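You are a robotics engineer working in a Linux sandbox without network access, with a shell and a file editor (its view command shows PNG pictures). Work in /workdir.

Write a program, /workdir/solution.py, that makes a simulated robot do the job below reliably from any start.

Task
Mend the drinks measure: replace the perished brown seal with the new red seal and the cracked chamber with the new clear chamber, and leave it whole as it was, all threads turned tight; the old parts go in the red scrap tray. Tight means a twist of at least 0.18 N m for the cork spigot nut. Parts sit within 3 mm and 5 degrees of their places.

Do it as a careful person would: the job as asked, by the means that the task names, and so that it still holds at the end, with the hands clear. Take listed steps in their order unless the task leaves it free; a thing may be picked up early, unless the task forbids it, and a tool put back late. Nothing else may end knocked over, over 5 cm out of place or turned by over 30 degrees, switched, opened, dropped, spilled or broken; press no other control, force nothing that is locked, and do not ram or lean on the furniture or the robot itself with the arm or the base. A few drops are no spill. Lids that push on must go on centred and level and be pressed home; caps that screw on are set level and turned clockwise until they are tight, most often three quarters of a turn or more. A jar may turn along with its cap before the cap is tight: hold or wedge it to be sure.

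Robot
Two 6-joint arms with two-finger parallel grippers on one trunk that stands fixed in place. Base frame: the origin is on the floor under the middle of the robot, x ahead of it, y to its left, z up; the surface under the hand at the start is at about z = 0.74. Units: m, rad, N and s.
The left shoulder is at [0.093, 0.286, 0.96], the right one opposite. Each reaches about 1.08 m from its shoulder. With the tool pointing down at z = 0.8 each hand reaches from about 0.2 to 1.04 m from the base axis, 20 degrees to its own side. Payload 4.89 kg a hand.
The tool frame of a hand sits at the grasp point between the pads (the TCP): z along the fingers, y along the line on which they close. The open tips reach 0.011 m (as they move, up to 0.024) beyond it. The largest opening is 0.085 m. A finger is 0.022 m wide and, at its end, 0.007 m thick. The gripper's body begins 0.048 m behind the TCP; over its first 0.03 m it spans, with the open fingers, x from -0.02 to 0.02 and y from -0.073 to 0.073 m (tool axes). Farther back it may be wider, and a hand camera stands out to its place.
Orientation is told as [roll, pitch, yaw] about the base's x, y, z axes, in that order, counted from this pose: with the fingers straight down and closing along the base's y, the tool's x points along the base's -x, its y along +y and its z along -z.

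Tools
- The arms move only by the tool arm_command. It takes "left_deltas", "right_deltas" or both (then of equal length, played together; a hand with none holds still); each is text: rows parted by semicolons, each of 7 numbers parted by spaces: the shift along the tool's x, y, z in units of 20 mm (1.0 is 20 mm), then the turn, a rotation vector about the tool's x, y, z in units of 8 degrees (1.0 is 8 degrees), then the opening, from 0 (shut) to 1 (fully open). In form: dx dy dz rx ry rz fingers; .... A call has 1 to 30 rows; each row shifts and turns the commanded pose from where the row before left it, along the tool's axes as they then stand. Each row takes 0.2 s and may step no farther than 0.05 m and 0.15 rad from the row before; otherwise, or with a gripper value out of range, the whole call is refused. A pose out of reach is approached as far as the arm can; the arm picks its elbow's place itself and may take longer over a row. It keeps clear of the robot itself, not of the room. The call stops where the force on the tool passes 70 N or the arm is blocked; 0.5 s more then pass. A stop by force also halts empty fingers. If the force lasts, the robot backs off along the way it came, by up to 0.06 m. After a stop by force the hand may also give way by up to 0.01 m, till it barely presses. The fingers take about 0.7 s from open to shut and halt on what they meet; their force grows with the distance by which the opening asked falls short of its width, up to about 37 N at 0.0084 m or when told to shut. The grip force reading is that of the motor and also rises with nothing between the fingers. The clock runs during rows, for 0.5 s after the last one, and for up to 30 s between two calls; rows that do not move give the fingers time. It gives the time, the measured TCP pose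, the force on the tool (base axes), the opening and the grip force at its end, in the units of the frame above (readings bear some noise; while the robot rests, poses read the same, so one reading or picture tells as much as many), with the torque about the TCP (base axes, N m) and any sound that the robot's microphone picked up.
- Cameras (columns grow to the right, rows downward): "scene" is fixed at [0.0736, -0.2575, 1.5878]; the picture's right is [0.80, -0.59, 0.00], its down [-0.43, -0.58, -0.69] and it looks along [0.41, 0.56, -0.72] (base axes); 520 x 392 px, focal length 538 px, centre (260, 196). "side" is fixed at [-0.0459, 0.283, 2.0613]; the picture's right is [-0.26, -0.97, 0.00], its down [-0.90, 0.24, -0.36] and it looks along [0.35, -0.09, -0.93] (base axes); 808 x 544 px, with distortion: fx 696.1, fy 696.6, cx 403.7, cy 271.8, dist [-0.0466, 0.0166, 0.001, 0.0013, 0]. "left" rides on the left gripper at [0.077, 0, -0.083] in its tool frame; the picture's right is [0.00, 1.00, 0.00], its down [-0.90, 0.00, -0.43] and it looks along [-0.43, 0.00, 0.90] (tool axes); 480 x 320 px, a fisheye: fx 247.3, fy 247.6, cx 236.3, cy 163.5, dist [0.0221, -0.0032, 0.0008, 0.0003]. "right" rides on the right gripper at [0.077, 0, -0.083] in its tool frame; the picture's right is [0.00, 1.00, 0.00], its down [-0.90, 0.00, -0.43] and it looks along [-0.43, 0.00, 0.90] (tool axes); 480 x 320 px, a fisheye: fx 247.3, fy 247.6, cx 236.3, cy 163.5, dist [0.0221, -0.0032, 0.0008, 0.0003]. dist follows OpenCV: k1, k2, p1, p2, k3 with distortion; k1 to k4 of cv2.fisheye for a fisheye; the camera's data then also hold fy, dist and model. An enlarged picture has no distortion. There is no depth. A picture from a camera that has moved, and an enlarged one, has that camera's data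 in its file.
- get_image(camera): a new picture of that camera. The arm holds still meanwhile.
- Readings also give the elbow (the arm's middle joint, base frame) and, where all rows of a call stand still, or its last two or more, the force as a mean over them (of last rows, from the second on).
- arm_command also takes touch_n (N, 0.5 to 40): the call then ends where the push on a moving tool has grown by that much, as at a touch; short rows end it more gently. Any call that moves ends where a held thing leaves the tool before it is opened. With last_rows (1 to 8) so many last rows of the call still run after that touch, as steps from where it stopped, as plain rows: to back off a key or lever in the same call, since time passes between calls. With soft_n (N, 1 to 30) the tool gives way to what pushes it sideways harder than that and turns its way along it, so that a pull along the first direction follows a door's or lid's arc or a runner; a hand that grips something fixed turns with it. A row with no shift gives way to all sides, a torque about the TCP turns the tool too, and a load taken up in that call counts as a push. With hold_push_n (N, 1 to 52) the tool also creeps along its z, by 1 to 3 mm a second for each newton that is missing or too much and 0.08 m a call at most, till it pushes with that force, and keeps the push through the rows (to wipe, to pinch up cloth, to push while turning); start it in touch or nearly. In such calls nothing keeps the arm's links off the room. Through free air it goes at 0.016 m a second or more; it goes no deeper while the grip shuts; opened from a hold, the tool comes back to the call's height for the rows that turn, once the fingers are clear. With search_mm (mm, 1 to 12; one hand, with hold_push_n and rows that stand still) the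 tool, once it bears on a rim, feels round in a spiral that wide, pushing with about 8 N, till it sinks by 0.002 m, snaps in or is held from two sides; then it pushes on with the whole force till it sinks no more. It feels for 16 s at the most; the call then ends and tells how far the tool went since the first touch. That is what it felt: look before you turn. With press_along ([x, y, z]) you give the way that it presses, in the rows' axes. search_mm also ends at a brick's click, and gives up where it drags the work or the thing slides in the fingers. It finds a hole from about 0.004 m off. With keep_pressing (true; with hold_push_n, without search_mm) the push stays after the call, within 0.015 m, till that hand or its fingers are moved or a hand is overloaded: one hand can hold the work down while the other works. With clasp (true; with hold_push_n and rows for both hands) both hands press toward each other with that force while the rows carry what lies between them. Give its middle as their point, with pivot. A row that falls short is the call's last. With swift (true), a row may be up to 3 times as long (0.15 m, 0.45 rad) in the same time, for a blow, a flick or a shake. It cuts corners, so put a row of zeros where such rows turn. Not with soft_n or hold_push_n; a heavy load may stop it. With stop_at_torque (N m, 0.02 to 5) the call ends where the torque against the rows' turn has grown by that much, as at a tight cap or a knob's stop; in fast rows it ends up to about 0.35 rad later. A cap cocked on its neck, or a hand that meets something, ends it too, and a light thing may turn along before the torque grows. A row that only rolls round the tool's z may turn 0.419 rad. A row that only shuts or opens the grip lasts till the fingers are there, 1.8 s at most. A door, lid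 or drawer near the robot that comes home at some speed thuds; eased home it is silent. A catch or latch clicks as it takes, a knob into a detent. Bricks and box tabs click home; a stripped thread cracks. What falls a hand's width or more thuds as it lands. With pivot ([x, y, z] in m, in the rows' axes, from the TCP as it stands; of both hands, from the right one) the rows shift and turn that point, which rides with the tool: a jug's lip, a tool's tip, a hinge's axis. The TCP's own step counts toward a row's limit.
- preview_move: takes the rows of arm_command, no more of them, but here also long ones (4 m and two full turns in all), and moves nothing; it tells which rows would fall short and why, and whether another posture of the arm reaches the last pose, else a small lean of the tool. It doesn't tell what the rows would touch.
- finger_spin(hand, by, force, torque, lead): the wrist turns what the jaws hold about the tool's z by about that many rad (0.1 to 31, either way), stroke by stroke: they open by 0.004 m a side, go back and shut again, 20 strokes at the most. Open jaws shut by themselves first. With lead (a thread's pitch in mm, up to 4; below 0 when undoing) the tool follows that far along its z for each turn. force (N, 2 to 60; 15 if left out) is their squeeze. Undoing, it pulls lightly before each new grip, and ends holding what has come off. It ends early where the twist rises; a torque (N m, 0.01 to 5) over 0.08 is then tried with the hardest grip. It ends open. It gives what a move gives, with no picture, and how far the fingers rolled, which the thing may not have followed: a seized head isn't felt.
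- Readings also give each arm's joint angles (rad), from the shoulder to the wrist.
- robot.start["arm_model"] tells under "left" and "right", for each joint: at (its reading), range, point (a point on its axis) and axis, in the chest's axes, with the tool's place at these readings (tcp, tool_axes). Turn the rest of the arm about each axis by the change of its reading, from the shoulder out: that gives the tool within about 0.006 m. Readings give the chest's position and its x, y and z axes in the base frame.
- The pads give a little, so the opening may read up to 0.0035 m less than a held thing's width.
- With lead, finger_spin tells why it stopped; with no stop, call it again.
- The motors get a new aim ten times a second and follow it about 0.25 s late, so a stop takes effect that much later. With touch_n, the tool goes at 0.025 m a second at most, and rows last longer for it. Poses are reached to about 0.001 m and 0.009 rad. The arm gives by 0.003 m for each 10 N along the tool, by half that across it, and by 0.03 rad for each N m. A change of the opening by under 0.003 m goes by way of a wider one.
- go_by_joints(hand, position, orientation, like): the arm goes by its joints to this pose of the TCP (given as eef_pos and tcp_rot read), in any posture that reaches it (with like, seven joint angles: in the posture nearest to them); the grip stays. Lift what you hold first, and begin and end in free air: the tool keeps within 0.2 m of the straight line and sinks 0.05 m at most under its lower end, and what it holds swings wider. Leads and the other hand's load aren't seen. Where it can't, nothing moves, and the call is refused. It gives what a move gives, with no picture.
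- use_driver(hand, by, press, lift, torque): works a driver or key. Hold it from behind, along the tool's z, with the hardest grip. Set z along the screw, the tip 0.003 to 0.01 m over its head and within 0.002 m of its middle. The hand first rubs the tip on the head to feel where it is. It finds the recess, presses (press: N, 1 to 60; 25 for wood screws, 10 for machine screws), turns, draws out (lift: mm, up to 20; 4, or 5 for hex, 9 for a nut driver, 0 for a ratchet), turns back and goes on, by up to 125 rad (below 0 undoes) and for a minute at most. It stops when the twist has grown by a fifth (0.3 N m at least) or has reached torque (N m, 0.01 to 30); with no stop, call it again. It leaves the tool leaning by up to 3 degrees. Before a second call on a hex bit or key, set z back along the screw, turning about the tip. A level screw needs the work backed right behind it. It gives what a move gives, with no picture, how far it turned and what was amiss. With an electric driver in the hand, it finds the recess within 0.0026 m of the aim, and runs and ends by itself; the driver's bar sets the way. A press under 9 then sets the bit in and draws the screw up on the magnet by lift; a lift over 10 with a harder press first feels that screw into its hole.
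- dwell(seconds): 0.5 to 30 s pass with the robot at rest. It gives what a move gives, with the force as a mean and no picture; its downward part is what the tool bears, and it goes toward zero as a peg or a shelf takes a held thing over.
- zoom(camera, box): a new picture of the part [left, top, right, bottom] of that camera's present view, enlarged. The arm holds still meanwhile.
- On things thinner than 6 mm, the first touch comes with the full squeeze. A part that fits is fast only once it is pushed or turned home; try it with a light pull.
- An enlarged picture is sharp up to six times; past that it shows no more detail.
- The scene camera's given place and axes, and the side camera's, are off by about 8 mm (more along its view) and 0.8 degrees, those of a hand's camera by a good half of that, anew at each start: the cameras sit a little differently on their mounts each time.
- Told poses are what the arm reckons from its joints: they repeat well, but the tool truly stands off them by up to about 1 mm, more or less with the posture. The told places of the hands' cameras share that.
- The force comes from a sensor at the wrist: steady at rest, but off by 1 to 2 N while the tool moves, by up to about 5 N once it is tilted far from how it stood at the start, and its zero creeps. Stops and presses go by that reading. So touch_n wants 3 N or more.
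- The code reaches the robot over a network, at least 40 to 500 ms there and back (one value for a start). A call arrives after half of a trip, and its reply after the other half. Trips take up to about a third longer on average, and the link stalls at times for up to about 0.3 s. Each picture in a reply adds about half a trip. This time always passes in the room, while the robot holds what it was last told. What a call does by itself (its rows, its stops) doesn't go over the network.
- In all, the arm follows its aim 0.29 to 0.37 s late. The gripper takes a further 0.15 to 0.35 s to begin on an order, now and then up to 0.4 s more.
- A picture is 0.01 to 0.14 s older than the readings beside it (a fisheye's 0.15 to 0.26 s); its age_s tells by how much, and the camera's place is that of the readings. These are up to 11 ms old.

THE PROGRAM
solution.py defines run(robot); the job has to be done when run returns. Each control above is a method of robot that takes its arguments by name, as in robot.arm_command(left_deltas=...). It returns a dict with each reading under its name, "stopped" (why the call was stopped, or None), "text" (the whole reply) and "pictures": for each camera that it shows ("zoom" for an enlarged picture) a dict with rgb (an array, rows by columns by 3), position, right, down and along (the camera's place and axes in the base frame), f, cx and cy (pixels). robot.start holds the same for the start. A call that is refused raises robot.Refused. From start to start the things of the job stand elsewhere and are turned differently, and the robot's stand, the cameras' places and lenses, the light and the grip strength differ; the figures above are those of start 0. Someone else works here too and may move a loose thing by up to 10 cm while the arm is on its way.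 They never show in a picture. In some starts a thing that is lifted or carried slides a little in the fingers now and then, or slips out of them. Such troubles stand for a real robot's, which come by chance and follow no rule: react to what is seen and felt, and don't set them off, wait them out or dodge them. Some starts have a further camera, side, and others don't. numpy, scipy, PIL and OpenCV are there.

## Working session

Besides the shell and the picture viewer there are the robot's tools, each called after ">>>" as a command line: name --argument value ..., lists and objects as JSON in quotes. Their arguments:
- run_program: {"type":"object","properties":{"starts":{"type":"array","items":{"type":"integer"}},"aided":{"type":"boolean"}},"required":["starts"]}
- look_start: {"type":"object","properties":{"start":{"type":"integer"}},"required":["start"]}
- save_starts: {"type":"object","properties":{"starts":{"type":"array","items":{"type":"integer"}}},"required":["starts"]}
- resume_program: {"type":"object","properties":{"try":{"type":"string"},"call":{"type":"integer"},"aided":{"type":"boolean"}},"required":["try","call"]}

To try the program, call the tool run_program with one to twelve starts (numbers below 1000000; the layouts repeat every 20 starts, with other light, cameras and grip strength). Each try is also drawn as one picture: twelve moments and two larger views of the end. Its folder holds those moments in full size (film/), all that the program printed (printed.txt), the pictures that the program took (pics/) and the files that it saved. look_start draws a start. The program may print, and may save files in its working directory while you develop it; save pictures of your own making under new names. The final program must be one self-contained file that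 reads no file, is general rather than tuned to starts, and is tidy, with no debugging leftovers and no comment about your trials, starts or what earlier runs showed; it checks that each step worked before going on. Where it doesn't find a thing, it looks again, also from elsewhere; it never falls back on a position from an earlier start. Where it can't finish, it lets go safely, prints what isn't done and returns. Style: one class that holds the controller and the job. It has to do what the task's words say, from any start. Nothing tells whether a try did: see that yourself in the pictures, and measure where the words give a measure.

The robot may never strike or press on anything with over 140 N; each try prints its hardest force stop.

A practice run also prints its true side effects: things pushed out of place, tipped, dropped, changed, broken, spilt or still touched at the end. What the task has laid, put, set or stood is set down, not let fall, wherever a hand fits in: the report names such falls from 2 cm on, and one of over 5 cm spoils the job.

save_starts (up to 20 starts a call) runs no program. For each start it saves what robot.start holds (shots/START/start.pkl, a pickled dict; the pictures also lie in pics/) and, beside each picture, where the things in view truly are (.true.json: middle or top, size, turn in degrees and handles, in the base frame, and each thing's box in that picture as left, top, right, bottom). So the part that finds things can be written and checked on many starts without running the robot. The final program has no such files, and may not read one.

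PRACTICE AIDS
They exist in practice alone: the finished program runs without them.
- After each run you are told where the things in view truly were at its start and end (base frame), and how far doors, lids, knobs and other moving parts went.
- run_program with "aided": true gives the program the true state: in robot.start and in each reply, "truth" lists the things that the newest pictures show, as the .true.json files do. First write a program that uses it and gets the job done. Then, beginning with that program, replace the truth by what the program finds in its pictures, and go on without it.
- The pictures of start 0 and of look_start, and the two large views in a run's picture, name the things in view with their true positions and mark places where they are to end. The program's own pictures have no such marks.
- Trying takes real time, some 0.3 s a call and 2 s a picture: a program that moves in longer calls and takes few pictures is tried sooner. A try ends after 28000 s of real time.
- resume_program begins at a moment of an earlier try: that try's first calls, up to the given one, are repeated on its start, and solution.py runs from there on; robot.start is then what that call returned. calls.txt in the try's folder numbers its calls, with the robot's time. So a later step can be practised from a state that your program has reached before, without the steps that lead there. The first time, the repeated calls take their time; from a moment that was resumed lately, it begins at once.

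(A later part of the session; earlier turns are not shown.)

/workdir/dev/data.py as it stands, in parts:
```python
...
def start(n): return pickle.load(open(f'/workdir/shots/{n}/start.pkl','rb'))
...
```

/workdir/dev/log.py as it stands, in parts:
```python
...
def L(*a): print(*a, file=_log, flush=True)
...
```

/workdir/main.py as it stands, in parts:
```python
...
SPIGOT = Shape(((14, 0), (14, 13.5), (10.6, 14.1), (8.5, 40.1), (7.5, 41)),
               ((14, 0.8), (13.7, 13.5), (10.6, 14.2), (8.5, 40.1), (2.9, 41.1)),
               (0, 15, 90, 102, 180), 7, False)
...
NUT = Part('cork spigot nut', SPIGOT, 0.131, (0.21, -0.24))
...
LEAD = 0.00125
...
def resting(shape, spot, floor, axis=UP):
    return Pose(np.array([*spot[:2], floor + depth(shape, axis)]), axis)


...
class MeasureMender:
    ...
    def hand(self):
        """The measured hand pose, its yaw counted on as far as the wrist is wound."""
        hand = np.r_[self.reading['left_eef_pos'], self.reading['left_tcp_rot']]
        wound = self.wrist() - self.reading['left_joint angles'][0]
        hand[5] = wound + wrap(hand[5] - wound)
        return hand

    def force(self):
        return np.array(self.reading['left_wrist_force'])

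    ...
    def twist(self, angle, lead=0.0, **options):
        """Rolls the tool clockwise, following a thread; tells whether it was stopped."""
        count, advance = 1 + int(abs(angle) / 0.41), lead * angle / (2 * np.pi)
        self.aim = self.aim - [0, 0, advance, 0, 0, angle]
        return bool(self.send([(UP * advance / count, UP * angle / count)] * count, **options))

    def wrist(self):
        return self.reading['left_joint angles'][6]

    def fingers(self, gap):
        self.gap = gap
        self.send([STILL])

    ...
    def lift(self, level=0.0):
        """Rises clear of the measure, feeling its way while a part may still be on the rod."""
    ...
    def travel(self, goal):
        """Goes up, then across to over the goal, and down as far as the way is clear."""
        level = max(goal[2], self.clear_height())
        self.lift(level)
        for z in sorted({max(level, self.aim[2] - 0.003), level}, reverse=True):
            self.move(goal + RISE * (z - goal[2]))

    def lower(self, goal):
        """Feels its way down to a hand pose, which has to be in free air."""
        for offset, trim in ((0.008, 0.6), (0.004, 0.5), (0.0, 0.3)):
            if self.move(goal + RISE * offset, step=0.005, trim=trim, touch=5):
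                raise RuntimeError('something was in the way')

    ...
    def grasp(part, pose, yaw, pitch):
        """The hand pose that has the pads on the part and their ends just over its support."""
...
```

```bash
cd /workdir; sed -n 340,356p main.py; cut -c1-170 runs/013_start7/log.txt | sed -n 60,273p
```

```text
        return stop

    def move(self, goal, step=0.04, trim=0.3, touch=None):
        """Goes straight to a hand pose and tells whether a touch ended the move.

        The share trim of the error that is left is made good in the next move.
        """
        change = goal - self.aim
        count = 1 + int(max(norm(change[:3]) / step, norm(change[3:]) / 0.14))
        way = np.linspace(self.aim, goal, count + 1)
        for first in range(0, count, 28):
            leg = way[first:first + 29]
            self.aim = leg[-1]
            rest = [STILL] * 2 * (first + 28 >= count)
            stop = self.send(self.rows_along(leg) + rest, **({'touch_n': touch} if touch else {}))
            if stop and 'as was asked' in stop:
                return True
t=284   move  [0.5018 0.26   0.8631] err [ 0.  -0.5  0.3 -5.   0. ] [0.2 0.2 0.5]
t=285   move  [0.5018 0.26   0.8591] err [ 0.2 -0.5 -0.  -5.   0. ] [ 0.  -0.3  0.1]
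t=287 confirm cracked chamber [0.5018 0.26   0.8378] -> [ 0.  -0.1  0. ] 0.51
t=294   move  [0.5019 0.2598 0.935 ] err [-0.2  0.1  0.2  2.9 -2. ] [ 0.2 -0.9 -1.1]
t=294 picked cracked chamber [-0.0001 -0.      0.0176] 0.51
t=294 choose [0.5521 0.4542 0.7855 0.     0.     0.1396] 6
t=296 hold cracked chamber [ 0.0002 -0.0001  0.0174] 0.1 0.64 0.044
t=304   move TOUCH [0.5524 0.4543 0.7773] err [ 0.5  0.   8.4 -2.   0. ] [0.  0.1 0.4]
t=310 tray Tray(middle=array([0.5225, 0.45  ]), yaw=np.float64(0.13962634015954636))
t=315 confirm cracked chamber [0.5527 0.4542 0.7683] -> [-0.2 -0.1  0. ] 0.69
t=319 tray Tray(middle=array([0.5225, 0.45  ]), yaw=np.float64(0.13962634015954636))
t=324 confirm perished seal [0.5016 0.2598 0.8128] -> [0.1 0.2 0. ] 0.57
t=324 choose [0.5017 0.26   0.8306 0.     0.     0.    ] 576
t=334   move  [0.5017 0.26   0.8386] err [ 0.7  0.2  0.2 -2.   0. ] [ 0.2 -0.2  0.3]
t=335   move  [0.5017 0.26   0.8346] err [ 0.5  0.   0.6 -2.   0. ] [0.4 0.1 0.1]
t=337 confirm perished seal [0.5017 0.26   0.8128] -> [0.1 0.  0. ] 0.57
t=344   move  [0.5014 0.26   0.9183] err [-0.2 -0.4  0.6 -1.4  0. ] [ 0.1 -0.3 -0.9]
t=344 picked perished seal [-0.0008 -0.      0.0179] 0.57
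t=344 choose [0.492  0.4457 0.7687 0.     0.     0.1396] 6
t=347 hold perished seal [-0.001 -0.     0.018] 0.0 0.74 0.044
t=354   move TOUCH [0.4918 0.4457 0.7608] err [ 0.2 -0.4  7.8  0.  -5. ] [ 0.4 -0.1  0.2]
t=362 tray Tray(middle=array([0.5225, 0.45  ]), yaw=np.float64(0.13962634015954636))
t=366 confirm perished seal [0.4931 0.4454 0.7506] -> [0.1 0.1 0. ] 0.73
t=370 confirm new seal [0.5181 0.0751 0.7488] -> [-0.1  0.3  0. ] 0.85
t=370 choose [0.518  0.0754 0.7666 0.     0.     0.    ] 576
t=380   move  [0.518  0.0754 0.7746] err [0.1 0.5 0.5 0.  2. ] [0.4 0.3 0.2]
t=381   move  [0.518  0.0754 0.7706] err [0.2 0.5 0.9 0.  2. ] [ 0.3 -0.5  0. ]
t=382 confirm new seal [0.518  0.0754 0.7488] -> [-0.3 -0.3  0. ] 0.82
t=387 picked new seal [-0.0003  0.      0.0174] 0.82
t=390 hold new seal [-0.0016 -0.0001  0.0199] 0.0 0.82 0.0433
t=392   move  [0.5    0.2599 0.9153] err [ 0.2 -0.6  0.1 -2.  -2. ] [ 0.3  0.  -0.6]
t=393   move  [0.5    0.2599 0.9113] err [-0.5  0.5 -0.  -2.  -2. ] [ 0.1 -0.1 -0.4]
t=399   move TOUCH [0.5    0.2599 0.8357] err [ 0.7 -1.3  4.7 -7.  -2. ] [ 0.6 -0.1 -0.8]
t=402   move TOUCH [0.5001 0.2598 0.8357] err [ 0.4 -1.3  1.6 -5.   3. ] [ 0.4 -0.1 -0.1]
t=406   move TOUCH [0.5001 0.2598 0.8357] err [ 0.5 -1.2  1.7 -9.   2. ] [ 0.3 -0.5 -0.2]
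t=408   move TOUCH [0.5    0.2596 0.8357] err [ 0.8 -0.3  1.6  2.   0. ] [0.4 2.2 0. ]
t=411   move TOUCH [0.5    0.2604 0.8357] err [ 0.2 -0.5  1.7  4.   0. ] [ 0.2 -0.1  0.6]
t=414   move  [0.5    0.2603 0.8357] err [ 0.3 -0.3  1.6  2.   0. ] [-0.6  0.   2.9]
t=416   move TOUCH [0.5    0.2603 0.8277] err [ 0.2 -0.3  9.6  0.   0. ] [ 0.7 -0.2 -0.3]
t=419   move  [0.5001 0.2603 0.8357] err [ 0.2 -0.3  1.6  0.   0. ] [-0.4 -0.1  2.8]
t=420   move TOUCH [0.5001 0.2603 0.8277] err [ 0.1 -0.3  9.6  0.   0. ] [ 0.5 -0.4 -0.9]
t=423   move TOUCH [0.5001 0.2601 0.8357] err [ 0.2 -0.   1.6  0.   0. ] [ 0.1 -0.7  0.1]
t=429   move  [0.5    0.2599 0.9204] err [0.  0.1 0.5 0.  0. ] [ 0.4 -0.1 -0.5]
t=429 hold new seal [-0.0015 -0.0001  0.025 ] 0.0 0.76 0.0349
t=429 choose [ 0.391   0.3751  0.7718  0.     -0.      0.    ] 88
t=432   move  [0.5    0.2599 0.9254] err [-0.1 -0.   0.7  0.  -2. ] [ 0.5 -0.2 -1.3]
t=434 hold new seal [-0.0016 -0.0001  0.0251] 0.0 0.72 0.0349
t=441   move TOUCH [0.3909 0.3751 0.7639] err [ 0.7  0.4  7.2  0.  -2. ] [ 0.4  0.1 -0.4]
t=447 confirm new seal [0.3932 0.3754 0.746 ] -> [-0.3  0.3  0. ] 0.89
t=447 choose [0.3929 0.3757 0.7638 0.     0.     0.4   ] 600
t=457   move  [0.3929 0.3757 0.7718] err [ 0.2  0.   0.3  0.  -2. ] [-0.1 -0.2  0.1]
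t=459   move  [0.3929 0.3757 0.7678] err [ 0.2 -0.1  0.   0.  -2. ] [ 0.1 -0.2 -0.4]
t=460 confirm new seal [0.3929 0.3757 0.746 ] -> [0.3 0.1 0. ] 0.84
t=465 picked new seal [-0.0002  0.      0.0184] 0.84
t=467 hold new seal [-0.0005 -0.0001  0.0183] -0.3 0.82 0.0433
t=469   move  [0.5012 0.2599 0.9137] err [ 0.5 -0.5  0.2  2.  -1.1] [-0.3 -0.6  0. ]
t=471   move  [0.5012 0.2599 0.9097] err [-0.4  0.6 -0.2 -3.   4.9] [-0.6 -0.3 -0.3]
t=477   move  [0.5012 0.2599 0.8341] err [ 0.3  0.  -0.8  2.  -0.1] [-0.1 -0.4 -0.4]
t=479   move TOUCH [0.5012 0.2599 0.8261] err [ 0.4  0.2  4.5  2.  -0.1] [0.1 0.  0.3]
t=484 confirm new seal [0.502  0.26   0.8123] -> [-0.3 -0.1  0. ] 0.7
t=487 confirm new chamber [0.3695 0.2928 0.7658] -> [0.5 0.  0. ] 0.71
t=487 choose [0.37   0.2928 0.7831 0.     0.     0.    ] 576
t=496   move  [0.37   0.2928 0.7911] err [-0.4  0.5  0.4  2.   5. ] [0.1 0.1 0.1]
t=498   move  [0.37   0.2928 0.7871] err [ 0.1 -0.1 -0.   0.  -7. ] [ 0.   0.1 -0.2]
t=500 confirm new chamber [0.37   0.2928 0.7658] -> [-0.9  0.1  0. ] 0.66
t=504 picked new chamber [0.     0.     0.0173] 0.66
t=507 hold new chamber [-0.0002 -0.0001  0.0192] -0.2 0.66 0.044
t=511   move  [0.5014 0.2599 0.874 ] err [ 0.5  0.1  0.1  0.  -1. ] [ 0.  -0.3 -0.2]
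t=513   move  [0.5014 0.2599 0.87  ] err [-1.1  0.3 -0.2  0.  -1. ] [-0.1 -0.3 -0.4]
t=516   move TOUCH [0.5014 0.2599 0.86  ] err [ 0.2  0.2  1.2  0.  -1. ] [-0.1  0.1  0.1]
t=519   move  [0.5014 0.2599 0.86  ] err [ 0.2  0.2  0.1  0.  -1. ] [ 0.3 -0.6 -0.1]
t=520   move TOUCH [0.5014 0.2599 0.852 ] err [ 0.   0.1  5.3  1.  -1. ] [0.3 0.  0.5]
t=525 confirm new chamber [0.5016 0.2599 0.8381] -> [-0.1  0.   0. ] 0.59
t=528 confirm chrome top [0.4389 0.1485 0.747 ] -> [ 0.  -0.2  0. ] 0.75
t=528 choose [0.439  0.1483 0.7681 0.     0.     0.    ] 576
t=537   move  [0.439  0.1483 0.7761] err [ 0.3 -0.1  0.7  1.   2. ] [-0.4 -0.3 -0.1]
t=539   move  [0.439  0.1483 0.7721] err [ 0.4 -0.2 -0.2  1.   2. ] [ 0.6 -0.1  0.1]
t=540 confirm chrome top [0.4389 0.1483 0.747 ] -> [ 0.8 -0.2  0. ] 0.8
t=545 picked chrome top [ 0.0002 -0.      0.0207] 0.8
t=547 hold chrome top [-0.0005 -0.0001  0.0206] 0.3 0.78 0.0461
t=550   move  [0.501  0.2599 0.9166] err [ 0.5 -0.4  0.5  2.   3. ] [ 0.  -0.1 -0.7]
t=551   move  [0.501  0.2599 0.9126] err [ 0.1 -0.4  0.   2.   3. ] [ 0.  -0.3 -0.2]
t=555   move  [0.501  0.2599 0.887 ] err [-0.3 -0.1  0.1 -5.  -4. ] [ 0.7 -0.2 -0.5]
t=557   move TOUCH [0.501  0.2599 0.879 ] err [-0.  -0.1  4.8 -5.  -4. ] [0.1 0.1 0.5]
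t=561 confirm chrome top [0.5017 0.2596 0.8632] -> [-0.2  0.1  0. ] 0.77
t=564 confirm cork spigot nut [0.4019 0.2152 0.7589] -> [-0.4 -0.5  0. ] 0.77
t=564 choose [0.4016 0.2147 0.7649 0.     0.     0.    ] 576
t=574   move  [0.4016 0.2147 0.7729] err [0.  0.5 0.3 0.  1. ] [ 0.3 -0.2  0.2]
t=575   move  [0.4016 0.2147 0.7689] err [0.  0.4 0.  0.  1. ] [0.2 0.1 0.6]
t=576 confirm cork spigot nut [0.4015 0.2147 0.7589] -> [1.4 0.1 0. ] 0.67
t=581 picked cork spigot nut [ 0.0002 -0.      0.0058] 0.67
t=586 hold cork spigot nut [-0.0002 -0.      0.0006] -0.3 0.67 0.0267
t=586 hold cork spigot nut [-0.0002 -0.0001  0.0007] -0.3 0.67 0.0267
t=586 choose [0.4023 0.2601 0.7611 0.     0.0044 0.    ] 88
t=594 hold cork spigot nut [-0.0007 -0.0001  0.0011] -0.3 0.69 0.0267
t=601   move TOUCH [0.4018 0.2601 0.7535] err [-0.1 -0.2 10.5  0.  -2.4] [0.4 0.  0.7]
t=607 confirm cork spigot nut [0.4024 0.2598 0.7629] -> [-1.8  0.1  0. ] 0.76
t=607 choose [0.4007 0.2598 0.7689 0.     0.     0.    ] 600
t=616   move  [0.4007 0.2598 0.7769] err [ 0.4 -0.1 -0.   0.   2. ] [0.1 0.1 0. ]
t=618   move  [0.4007 0.2598 0.7729] err [-1.1  0.2 -0.4  0.   2. ] [-0.1  0.   0.1]
t=619 confirm cork spigot nut [0.4006 0.2599 0.7629] -> [-0.8  0.   0. ] 0.71
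t=624 picked cork spigot nut [0.0008 0.     0.0059] 0.71
t=629 hold cork spigot nut [-0.0011 -0.      0.0058] -0.3 0.68 0.0267
t=632   move  [0.5026 0.2593 0.9152] err [-0.7  0.   0.1  0.   0.6] [ 0.3 -0.4 -0.2]
t=633   move  [0.5026 0.2593 0.9112] err [0.1 0.7 0.4 0.  0.6] [ 0.2 -0.1 -0.2]
t=636   move  [0.5026 0.2593 0.9062] err [ 0.   0.5 -0.7  0.   0.6] [ 0.3 -0.8 -0.1]
t=638   move TOUCH [0.5026 0.2593 0.8982] err [-0.6  0.5  4.4  0.  -0.4] [0.4 0.1 0.5]
t=642 twist 5.59 False [0.502  0.2599 0.9017] [-2.5  2.6  0.6] 0.02
t=643   move TOUCH [0.5019 0.2598 0.9083] err [-0.   0.2 -6.6  0.  -2. ] [-0.4  0.  -0.5]
t=652 torque 0.01 2.798 [0.4 0.6 0.2]
t=660 twist 5.6 False [0.5027 0.2603 0.9003] [0.  3.5 0.2] 0.02
t=667 torque 0.007 2.812 [1.  2.2 0.4]
t=675 twist 5.6 False [0.5031 0.2603 0.8989] [0.9 2.6 0. ] 0.02
t=681 torque -0.027 2.794 [-0.1 -0.3 -0.3]
t=689 twist 5.6 False [0.5028 0.2601 0.8972] [ 0.6  2.4 -0.4] 0.03
t=696 torque 0.017 2.798 [ 0.8  0.9 -0.1]
t=704 twist 5.6 False [0.5028 0.2602 0.8959] [0.  3.8 0. ] 0.02
t=712 torque -0.003 2.813 [0.7 1.5 0. ]
t=719 twist 5.6 True [0.5017 0.2597 0.895 ] [-1.1 -4.5 -0.4] -0.14
t=720 torque 0.063 -1.848 [-0.7 -5.   0. ]
t=726 torque 0.057 -1.972 [ 1.4 -2.7 -0.2]
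t=731 torque 0.07 -2.103 [0.7 0.  0.2]
t=736 torque 0.157 -2.231 [ 0.3 -0.7 -0.2]
t=741 torque 0.153 -2.358 [ 2.7 -2.7  0.4]
t=746 torque 0.23 -2.478 [ 6.5 -2.2 -0.2]
t=751 torque 0.263 -2.616 [ 4.9 -1.9 -0.1]
t=756 torque 0.16 -2.754 [ 4.2 -3.5 -0.2]
t=762 torque 0.063 -2.882 [ 2.4 -3.6 -0.4]
t=773 torque 0.06 2.798 [-1.  -3.8  0.9]
t=778 twist 5.6 True [0.5016 0.26   0.8948] [ 0.3 -0.3  0.3] -0.26
t=779 torque 0.1 2.648 [-0.1 -0.3 -0.3]
t=784 torque 0.05 2.522 [ 0.6 -1.1 -0.2]
t=790 torque 0.12 2.396 [ 1.8 -1.1 -0.3]
t=798 torque 0.087 2.798 [1.4 0.3 0.8]
t=803 twist 5.6 True [0.5023 0.2595 0.8946] [ 1.  -0.8 -0.3] -0.29
t=804 torque 0.157 2.669 [ 0.3 -0.5  0.4]
t=809 torque 0.0 2.534 [ 1.  -0.6  0.2]
t=814 torque -0.117 2.405 [ 0.4 -0.3 -0.1]
t=820 torque 0.01 2.269 [ 0.4 -0.5 -0.5]
t=825 torque 0.19 2.152 [-1.5 -0.5  1. ]
t=830 torque 0.247 2.021 [ 2.1 -0.8 -0.2]
t=835 torque 0.247 1.892 [ 0.2 -0.4  0.9]
t=840 torque 0.21 1.756 [ 0.3 -0.9 -0.3]
t=845 torque 0.15 1.628 [-3.3 -1.2  0.6]
t=854 torque -0.097 2.803 [ 0.  -1.5 -0.7]
t=860 twist 5.6 True [0.5022 0.2596 0.8947] [0.6 0.  0.1] -0.34
t=861 torque 0.007 2.684 [ 0.1 -0.4  0.3]
t=866 torque -0.07 2.553 [-1.  -0.2  1.4]
t=871 torque 0.123 2.428 [ 0.7 -0.6  0. ]
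t=876 torque 0.273 2.302 [-1.  -0.5  1.5]
t=888 confirm cork spigot nut [0.5012 0.2605 0.8887] -> [ 1.7 -0.8  0. ] 0.71
t=890 confirm cork spigot nut [0.5029 0.2597 0.8887] -> [-0.1  0.   0. ] 0.7
t=890 choose [0.5028 0.2598 0.8947 0.     0.     0.    ] 600
t=899   move  [0.5028 0.2598 0.9027] err [ 0.1  0.3 -0.5 -2.   0. ] [-0.3 -0.1 -0.3]
t=900   move  [0.5028 0.2598 0.8987] err [ 0.2  0.3  0.1 -2.   0. ] [0.3 0.3 0. ]
t=902 confirm cork spigot nut [0.5028 0.2597 0.8887] -> [1.5 0.2 0. ] 0.67
t=907 twist -2.75 False [0.5026 0.2596 0.8951] [ 0.3 -0.7 -0.1] -0.54
t=908   move TOUCH [0.5029 0.2599 0.9023] err [-0.3 -0.2 -7.2  2.6 -2. ] [-0.6  0.9  0.5]
t=921 twist -5.6 False [0.5017 0.2599 0.8964] [-4.1  1.6 -0.4] -0.04
t=922   move TOUCH [0.5029 0.2599 0.9034] err [-1.2  0.  -7.   5.6 -4. ] [-4.5  1.7  0.2]
t=935 twist -5.6 False [0.5037 0.2588 0.8977] [-0.6 -3.2  0.6] -0.02
t=936   move TOUCH [0.5029 0.2599 0.9045] err [ 0.8 -1.1 -6.8 -1.4  7. ] [-0.6  0.3 -0.9]
t=949 twist -5.6 False [0.5033 0.2592 0.8985] [ 2.5 -5.  -1.2] -0.02
t=950   move TOUCH [0.5029 0.2599 0.9056] err [ 0.4 -0.6 -7.1  4.6  2. ] [ 2.6 -2.6 -0.7]
t=963 twist -5.61 False [0.5029 0.2594 0.8998] [ 3.  -6.6 -1.2] -0.02
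t=964   move TOUCH [0.5029 0.2599 0.9067] err [ 0.  -0.5 -6.9  0.6 -2. ] [ 0.6 -4.6 -0.4]
t=977 twist -5.6 False [0.5028 0.2594 0.9011] [ 2.3 -5.5 -0.1] -0.02
t=979   move TOUCH [0.5029 0.2599 0.9079] err [-0.1 -0.5 -6.8 -2.4  2. ] [ 2.5 -0.4 -0.3]
t=991 twist -5.61 False [0.5036 0.2592 0.9021] [ 0.9 -5.9 -0.8] -0.01
t=993   move TOUCH [0.5029 0.2599 0.909 ] err [ 0.6 -0.7 -6.9  0.6 -2. ] [ 0.3 -4.3 -0.6]
t=1005 twist -5.6 False [0.5028 0.2595 0.9033] [ 1.4 -6.6 -0.6] 0.0
t=1008   move  [0.5029 0.2599 0.9101] err [ -0.5   1.8   0.4 -13.4  -3. ] [ 0.5 -0.3 -0.6]
t=1010   move  [0.5029 0.2599 0.9201] err [ -0.2   1.6   0.1 -13.4  -3. ] [ 0.1 -0.1 -0.1]
t=1010 picked cork spigot nut [ 0.0001 -0.      0.0062] 0.67
t=1011 hold cork spigot nut [-0.0019 -0.      0.0053] 0.0 0.7 0.0272
t=1014   move  [0.5033 0.259  0.9147] err [ -0.9   1.1  -0.3 -14.   -2.3] [ 0.  -0.3  0.1]
t=1015   move  [0.5033 0.259  0.9107] err [-0.   0.   0.4 -2.   0.7] [-0.1 -0.1 -0.3]
t=1018   move  [0.5033 0.259  0.9057] err [ 0.3 -0.2 -0.2 -2.   0.7] [ 0.2  0.  -0.3]
t=1020   move TOUCH [0.5033 0.259  0.8977] err [-0.4  0.4  4.5 -4.   0.7] [ 0.3 -0.4  0.1]
t=1024 twist 5.6 False [0.5028 0.26   0.9011] [-3.6  3.7  0.2] 0.03
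t=1025   move TOUCH [0.5029 0.2595 0.9081] err [-0.1  0.5 -7.   0.   0. ] [-2.4  3.1 -0.3]
t=1034 torque 0.0 2.803 [-0.1 -0.1  0. ]
t=1042 twist 5.6 False [0.5035 0.2603 0.9001] [0.6 3.4 0.6] 0.02
t=1049 torque 0.0 2.8 [0.2 0.5 0. ]
t=1056 twist 5.6 False [0.5036 0.2604 0.8987] [0.  3.2 2.1] 0.02
t=1063 torque 0.023 2.796 [0.7 1.  0.1]
t=1071 twist 5.6 False [0.5032 0.2602 0.8966] [-0.2  2.9 -0.2] 0.03
t=1078 torque 0.007 2.796 [0.2 0.8 0. ]
t=1086 twist 5.6 False [0.5033 0.2605 0.8958] [-0.1  4.7  0.1] 0.02
t=1093 torque 0.003 2.808 [0.5 1.6 0.1]
t=1101 twist 5.6 True [0.5017 0.259  0.895 ] [-0.5 -6.7  0. ] -0.1
t=1102 torque 0.08 -1.845 [-2.2 -5.5  0.2]
t=1107 torque 0.113 -1.976 [-3.7 -5.5 -0.1]
t=1112 torque 0.147 -2.101 [-2.4 -5.3  0. ]
t=1117 torque 0.203 -2.227 [-1.8 -5.3 -0.1]
t=1122 torque 0.277 -2.351 [-0.8 -3.2  0.2]
t=1128 torque 0.173 -2.482 [0.9 0.4 0.3]
t=1133 torque 0.137 -2.621 [ 2.7 -2.7  0.3]
t=1138 torque 0.14 -2.749 [ 3.5 -3.2 -0.1]
t=1143 torque 0.09 -2.878 [ 3.9 -3.1  0.1]
t=1154 torque 0.053 2.796 [-1.5 -3.1  0.9]
t=1160 twist 5.6 True [0.5019 0.2598 0.8952] [-0.1 -0.1  0.8] -0.52
t=1161 torque -0.217 2.651 [ 0.3 -0.2 -0.4]
t=1166 torque 0.26 2.536 [ 0.5  0.3 -0.5]
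t=1171 torque 0.16 2.402 [-0.1  0.   0. ]
t=1176 torque 0.0 2.272 [ 0.1  0.  -0.1]
t=1185 torque -0.207 2.793 [-0.1 -0.1 -0.5]
t=1190 twist 5.6 True [0.5016 0.26   0.8947] [-0.1  0.4  0.1] -0.53
t=1191 torque 0.023 2.662 [-0.3  0.3  0.2]
t=1196 torque 0.13 2.541 [-0.2  0.2  0.4]
t=1208 confirm cork spigot nut [0.4999 0.2614 0.8895] -> [ 2.3 -1.6  0. ] 0.71
t=1213 tray Tray(middle=array([0.5225, 0.45  ]), yaw=np.float64(0.13962634015954636))
t=1218 confirm cracked chamber [0.5525 0.4541 0.7683] -> [ 0.1 -0.1  0. ] 0.68
t=1220 confirm perished seal [0.4932 0.4455 0.7506] -> [-0.4  0.1  0. ] 0.72
```

```bash
cd /workdir; grep -l finger_spin runs/*/solution.py; grep -h -i "spin" runs/*/calls.txt | head -20; for r in 0 13 18; do echo == $r; grep -E "twist|torque" runs/013_start$r/log.txt | tail -22 | cut -c1-120; done; cat runs/013_start7/printed.txt
```

```text
runs/003_start0/solution.py
runs/004_start0/solution.py
runs/005_start0/solution.py
16 78.8 s finger_spin
16 78.8 s finger_spin
18 145.6 s finger_spin
19 193.3 s finger_spin
16 78.8 s finger_spin
18 145.6 s finger_spin
19 193.3 s finger_spin
16 78.8 s finger_spin
18 145.6 s finger_spin
19 193.3 s finger_spin
== 0
t=177 twist -5.6 False [0.452  0.1596 0.9025] [-0.4 -0.6 -0.4] -0.02
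t=190 twist -5.6 False [0.4519 0.1603 0.9036] [-0.1 -0.8 -0.3] 0.01
t=485 twist 5.71 False [0.4524 0.1596 0.9017] [0.4 0.2 0.7] 0.03
t=495 torque 0.007 2.808 [0.2 0.  0.6]
t=502 twist 5.6 False [0.4524 0.1596 0.9   ] [ 1.3 -0.8  0.2] 0.04
t=509 torque -0.007 2.8 [-0.1 -0.3  0.3]
t=517 twist 5.6 False [0.4522 0.1595 0.8989] [ 0.3 -0.9  0.2] 0.05
t=523 torque 0.01 2.801 [0.3 0.1 0.3]
t=531 twist 5.6 False [0.4521 0.1596 0.8975] [ 0.  -0.1  0.6] 0.04
t=537 torque -0.003 2.801 [-0.2 -1.2  0.4]
t=544 twist 5.6 False [0.4524 0.1595 0.8961] [ 0.4 -0.9  0.4] 0.03
t=551 torque 0.003 2.794 [-0.6 -0.3  0.4]
t=558 twist 5.6 True [0.4523 0.16   0.895 ] [-0.5  0.3  0.3] -0.23
t=559 torque 0.167 -1.758 [ 0.6 -0.4  0.1]
t=563 torque 0.183 -1.883 [ 0.3 -0.3  0.2]
t=568 torque 0.287 -2.011 [ 0.2 -0.4  0.2]
t=572 torque 0.13 -2.138 [ 0.5 -0.4 -0.2]
t=577 torque 0.157 -2.272 [ 0.9 -0.8  0.4]
t=582 torque 0.037 -2.405 [ 0.2 -0.3 -0.3]
t=592 torque -0.143 2.796 [-1.  -2.8  0.4]
t=596 twist 5.6 True [0.452  0.1598 0.8948] [ 0.5 -0.7 -0.4] -0.52
t=597 torque 0.163 2.67 [-0.3 -0.4 -0.2]
== 13
t=617 torque 0.11 2.651 [-1.  -0.8  0.1]
t=621 torque -0.05 2.524 [-0.6 -0.5 -1. ]
t=625 torque 0.16 2.395 [-1.1 -0.1  1.3]
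t=630 torque 0.22 2.267 [-2.2 -0.3  1.3]
t=634 torque 0.197 2.138 [-0.5 -0.5 -0.6]
t=639 torque 0.193 2.007 [-1.7  0.1  0.8]
t=643 torque 0.18 1.871 [-1.5 -0.2  0.1]
t=648 torque 0.013 1.737 [ 2.9 -1.2 -2.7]
t=652 torque 0.12 1.614 [-1.1 -0.8 -0.5]
t=657 torque 0.21 1.489 [-0.7 -0.3 -0.8]
t=661 torque 0.163 1.36 [-1.3  0.3 -0.4]
t=666 torque 0.067 1.222 [-0.6  0.  -1. ]
t=670 torque -0.003 1.091 [-0.4 -0.2 -0.6]
t=678 torque 0.033 2.794 [ 0.2  1.  -1. ]
t=683 twist 5.6 True [0.4521 0.16   0.8944] [ 0.8  0.1 -0.5] -0.44
t=684 torque -0.003 2.665 [ 0.1 -0.1 -1.5]
t=688 torque 0.11 2.539 [-0.2 -0.2 -1.2]
t=692 torque 0.02 2.409 [-0.3  0.  -1.3]
t=700 torque -0.0 2.796 [-0.5  0.4 -0.9]
t=704 twist 5.6 True [0.452  0.16   0.8944] [ 0.2 -0.3 -1.1] -0.37
t=705 torque -0.117 2.663 [-0.4 -0.3 -1.1]
t=710 torque 0.3 2.546 [ 0.4 -1.2 -0.2]
== 18
t=618 torque 0.177 1.766 [-1.6 -2.4 -0.3]
t=623 torque 0.15 1.637 [ 1.9 -0.8 -0.4]
t=627 torque 0.027 1.506 [-0.5  0.   0.3]
t=636 torque 0.14 2.798 [ 1.5  0.  -0.4]
t=640 twist 5.6 True [0.5023 0.1598 0.8944] [-0.1 -0.1  0.1] -0.19
t=641 torque 0.163 2.676 [-0.2 -0.3 -0.3]
t=646 torque -0.073 2.545 [-0.2 -0.2  0.1]
t=650 torque -0.067 2.416 [-0.5 -0.8  0.1]
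t=655 torque 0.28 2.295 [ 1.7 -1.9 -0.3]
t=659 torque 0.14 2.155 [ 0.  -0.1 -0.3]
t=666 torque 0.11 2.801 [-4.5  2.3 10.9]
t=671 twist 5.6 True [0.5023 0.1598 0.8943] [ 1.5 -0.1  0.7] -0.34
t=672 torque 0.32 2.686 [-0.1  0.4  0.3]
t=676 torque 0.053 2.548 [-0.2 -0.5  0. ]
t=681 torque 0.01 2.417 [-0.4  0.   0.1]
t=685 torque -0.037 2.279 [-3.7  2.1 11.8]
t=690 torque 0.203 2.159 [-0.6 -0.6  0.9]
t=694 torque 0.217 2.03 [-0.6  0.  -0.6]
t=698 torque 0.12 1.892 [ 0.7  0.  -0.2]
t=708 torque -0.127 2.803 [ 0.2 -0.6 -0.5]
t=712 twist 5.6 True [0.5019 0.1595 0.8943] [-0.2  0.   0.2] -0.53
t=713 torque 0.29 2.583 [-0.3  0.8 -0.4]
new seal: it does not go down to its seat
cork spigot nut: it needs a fresh grip
cork spigot nut: it is not on its seat
The measure is mended.
sim 1224.4 real 2848 cpu 25
```

View /workdir/runs/013_start7/film.png

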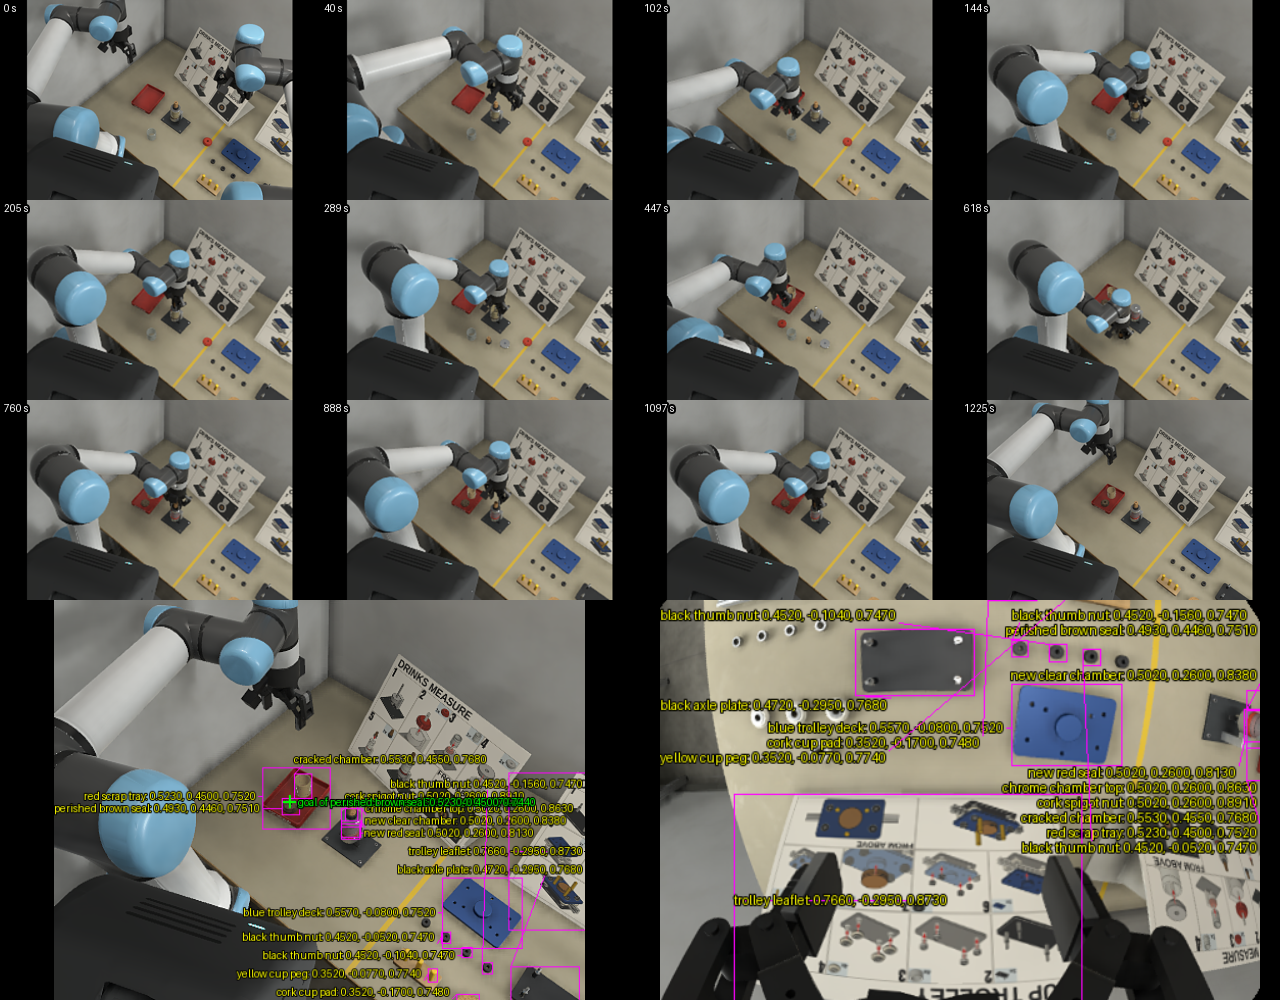

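```bash
cd /workdir; for r in 003 004 005; do echo == $r; grep -n spin runs/${r}_start0/solution.py; grep -i -E "spin|twist|roll|torque" runs/${r}_start0/printed.txt | cut -c1-420 | head -14; done; ls runs; tail -40 runs/010_start10/printed.txt | cut -c1-160
```

```text
== 003
73:    b.r=robot.finger_spin(hand='left',by=-12,force=20,lead=-1.5); print(b.r['text']); b.show('spin')
== 004
73:    b.r=robot.finger_spin(hand='left',by=-12,force=20,lead=-1.5); print(b.r['text']); b.show('spin')
left_torque: [-0.02, 0.02, 0.01]
right_torque: [0.13, 0.22, 0.04]
fingers rolled: -11.711
spin: t=78.8 p=[0.4518, 0.1593, 0.8976] rot=[-0.018, 0.004, 2.288] F=[0.1, 0.1, -0.5] T=[-0.02, 0.02, 0.01] gap=0.0419 gf=0.2 stop=None
[{'name': 'new red seal', 'centre': [0.527, 0.005, 0.747], 'size': [0.044, 0.044, 0.014], 'yaw': -154.0, 'tilt': 0, 'foot_top_z': [0.74, 0.754]}, {'name': 'new clear chamber', 'centre': [0.378, 0.145, 0.764], 'size': [0.044, 0.044, 0.048], 'yaw': -112.0, 'tilt': 0, 'foot_top_z': [0.74, 0.788]}, {'name': 'chrome chamber top', 'centre': [0.452, 0.16, 0.864], 'size': [0.046, 0.046, 0.015], 'yaw': -90.0, 'tilt': 0, 'foot
== 005
67:        b.r=robot.finger_spin(hand='left',by=-25,force=20,lead=-1.5); print(extra(b.r),time.time()-t); b.show('spin')
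['fingers rolled: -12.566', 'strokes: 5'] 59.069231271743774
spin: t=145.6 p=[0.4519, 0.1593, 0.9002] rot=[-0.01, 0.002, 2.285] F=[-0.1, -0.3, -0.9] T=[0.06, -0.03, 0.01] gap=0.0416 gf=0.0 stop=None
['fingers rolled: -9.425', 'strokes: 4', 'stopped: it has come off its thread and is still held'] 104.94733548164368
spin: t=193.3 p=[0.4516, 0.1594, 0.9075] rot=[-0.002, 0.0, 2.279] F=[0.2, -0.1, -0.3] T=[0.01, 0.02, 0.0] gap=0.0282 gf=36.7 stop=it has come off its thread and is still held
002_start0
003_start0
004_start0
005_start0
006_start0
007_start0
008_start1
008_start2
008_start3
008_start4
008_start5
008_start6
009_start3
010_start10
010_start11
010_start12
010_start13
010_start14
010_start15
010_start16
010_start17
010_start18
010_start7
010_start8
010_start9
011_start7
012_start7
013_start0
013_start13
013_start18
013_start7
```

```bash
cd /workdir; cat > dev/exp_torque.py <<'EOF'

class Dev(MeasureMender):
    def nut(self):
        r = self.robot.get_image(camera='left')
        t = [x for x in r['truth'] if 'spigot' in x['name']]
        return t[0] if t else {}
    def show(self, tag):
        a = self.reading['left_torque'][2]
        tq = np.mean([self.robot.dwell(seconds=0.5)['left_torque'][2] for _ in range(2)])
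        n = self.nut()
        L(f"{tag} t={self.reading['time']:.0f} hand {np.degrees(self.hand()[5]):.1f} nut {n.get('yaw')} tq {a:.2f} {tq:.3f} gap {self.reading['left_finger_gap']} F {self.force()} z {self.hand()[2]:.4f}")
    def spin(self, **k):
        self.reading = self.robot.finger_spin(hand='left', **k)
        L('SPIN', k, [l for l in self.reading['text'].split('\n') if not l.startswith(('left_', 'right_', 'chest', 'truth'))][:8])
        self.aim = self.hand(); self.gap = self.reading['left_finger_gap']
        self.show('after spin')
    def run(self):
        t = [x for x in self.robot.start['truth'] if 'spigot' in x['name']][0]
        L(t)
        self.rod = np.array(t['centre'][:2])
        goal = self.grasp(NUT, resting(SPIGOT, self.rod, 0.74 + 0.131), 0.0, 0.0)
        self.travel(goal); self.fingers(0.04); self.lower(goal)
        self.show('open')
        for k in range(7):
            self.fingers(0); self.show('grip'); self.fingers(0.039); self.twist(np.radians(10))
        self.fingers(0)
        for k in range(10):
            self.twist(-0.15, LEAD); self.show('undo')
        for k in range(18):
            self.twist(0.15, LEAD); self.show('do')
        self.fingers(0.039); self.show('open'); self.twist(-1); self.fingers(0)
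        self.twist(-2.0, LEAD); self.show('undone')
        self.twist(3.5, LEAD, stop_at_torque=0.14); self.show('fast stop')
        self.fingers(0.039); self.show('open'); self.twist(self.wrist()); self.fingers(0)
        self.twist(-2.0, LEAD); self.show('undone')
        self.spin(by=4, force=30, torque=0.25, lead=1.25)
        self.spin(by=1, force=60, torque=0.25, lead=1.25)
        self.spin(by=1, force=60, torque=0.35)
        self.fingers(0.04); self.lift()
EOF
cat main.py dev/log.py dev/exp_torque.py > solution.py
```

```text
(no output)
```

>>> run_program --starts '[7]' --aided true

```text
start 7: the program ran to its end; ended at 282 s after 204 calls; force stops 0; side effects: none; picture: runs/014_start7/film.png
truly, at the start (base frame, m): new red seal middle [0.519, 0.075, 0.747], turned -148.0 degrees; new clear chamber middle [0.371, 0.293, 0.764], turned -65.0 degrees; chrome chamber top middle [0.502, 0.26, 0.863], turned -90.0 degrees; cork spigot nut middle [0.502, 0.26, 0.891], turned -90.0 degrees; perished brown seal middle [0.502, 0.26, 0.813], turned -90.0 degrees; cracked chamber middle [0.502, 0.26, 0.838], turned -90.0 degrees; red scrap tray top [0.523, 0.45, 0.744], turned -83.0 degrees; black thumb nut middle [0.452, 0.0, 0.747], turned -90.0 degrees; blue trolley deck middle [0.557, -0.08, 0.752], turned -93.0 degrees; black thumb nut middle [0.452, -0.052, 0.747], turned -90.0 degrees; yellow cup peg middle [0.352, -0.013, 0.774], turned -90.0 degrees; red scrap tray middle [0.523, 0.45, 0.752], turned -83.0 degrees; yellow cup peg middle [0.352, -0.045, 0.774], turned -90.0 degrees; measure leaflet middle [0.791, 0.229, 0.873], turned -102.0 degrees; black thumb nut middle [0.452, -0.104, 0.747], turned -90.0 degrees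; yellow cup peg middle [0.352, -0.077, 0.774], turned -90.0 degrees
truly, at the end (base frame, m): new red seal middle [0.519, 0.075, 0.747], turned -148.0 degrees; new clear chamber middle [0.371, 0.293, 0.764], turned -65.0 degrees; chrome chamber top middle [0.502, 0.26, 0.863], turned -91.0 degrees; cork spigot nut middle [0.502, 0.26, 0.891], turned -90.0 degrees; perished brown seal middle [0.502, 0.26, 0.813], turned -91.0 degrees; cracked chamber middle [0.502, 0.26, 0.838], turned -91.0 degrees; red scrap tray top [0.523, 0.45, 0.744], turned -83.0 degrees; red scrap tray middle [0.523, 0.45, 0.752], turned -83.0 degrees; measure leaflet middle [0.791, 0.229, 0.873], turned -102.0 degrees; black thumb nut middle [0.452, 0.0, 0.747], turned -90.0 degrees; yellow cup peg middle [0.352, -0.013, 0.774], turned -90.0 degrees; blue trolley deck middle [0.557, -0.08, 0.752], turned -93.0 degrees; black thumb nut middle [0.452, -0.052, 0.747], turned -90.0 degrees; yellow cup peg middle [0.352, -0.045, 0.774], turned -90.0 degrees; black thumb nut middle [0.452, -0.104, 0.747], turned -90.0 degrees; small wooden peg block middle [0.352, -0.045, 0.747], turned -90.0 degrees
sim 281.9 real 749 cpu 2
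```

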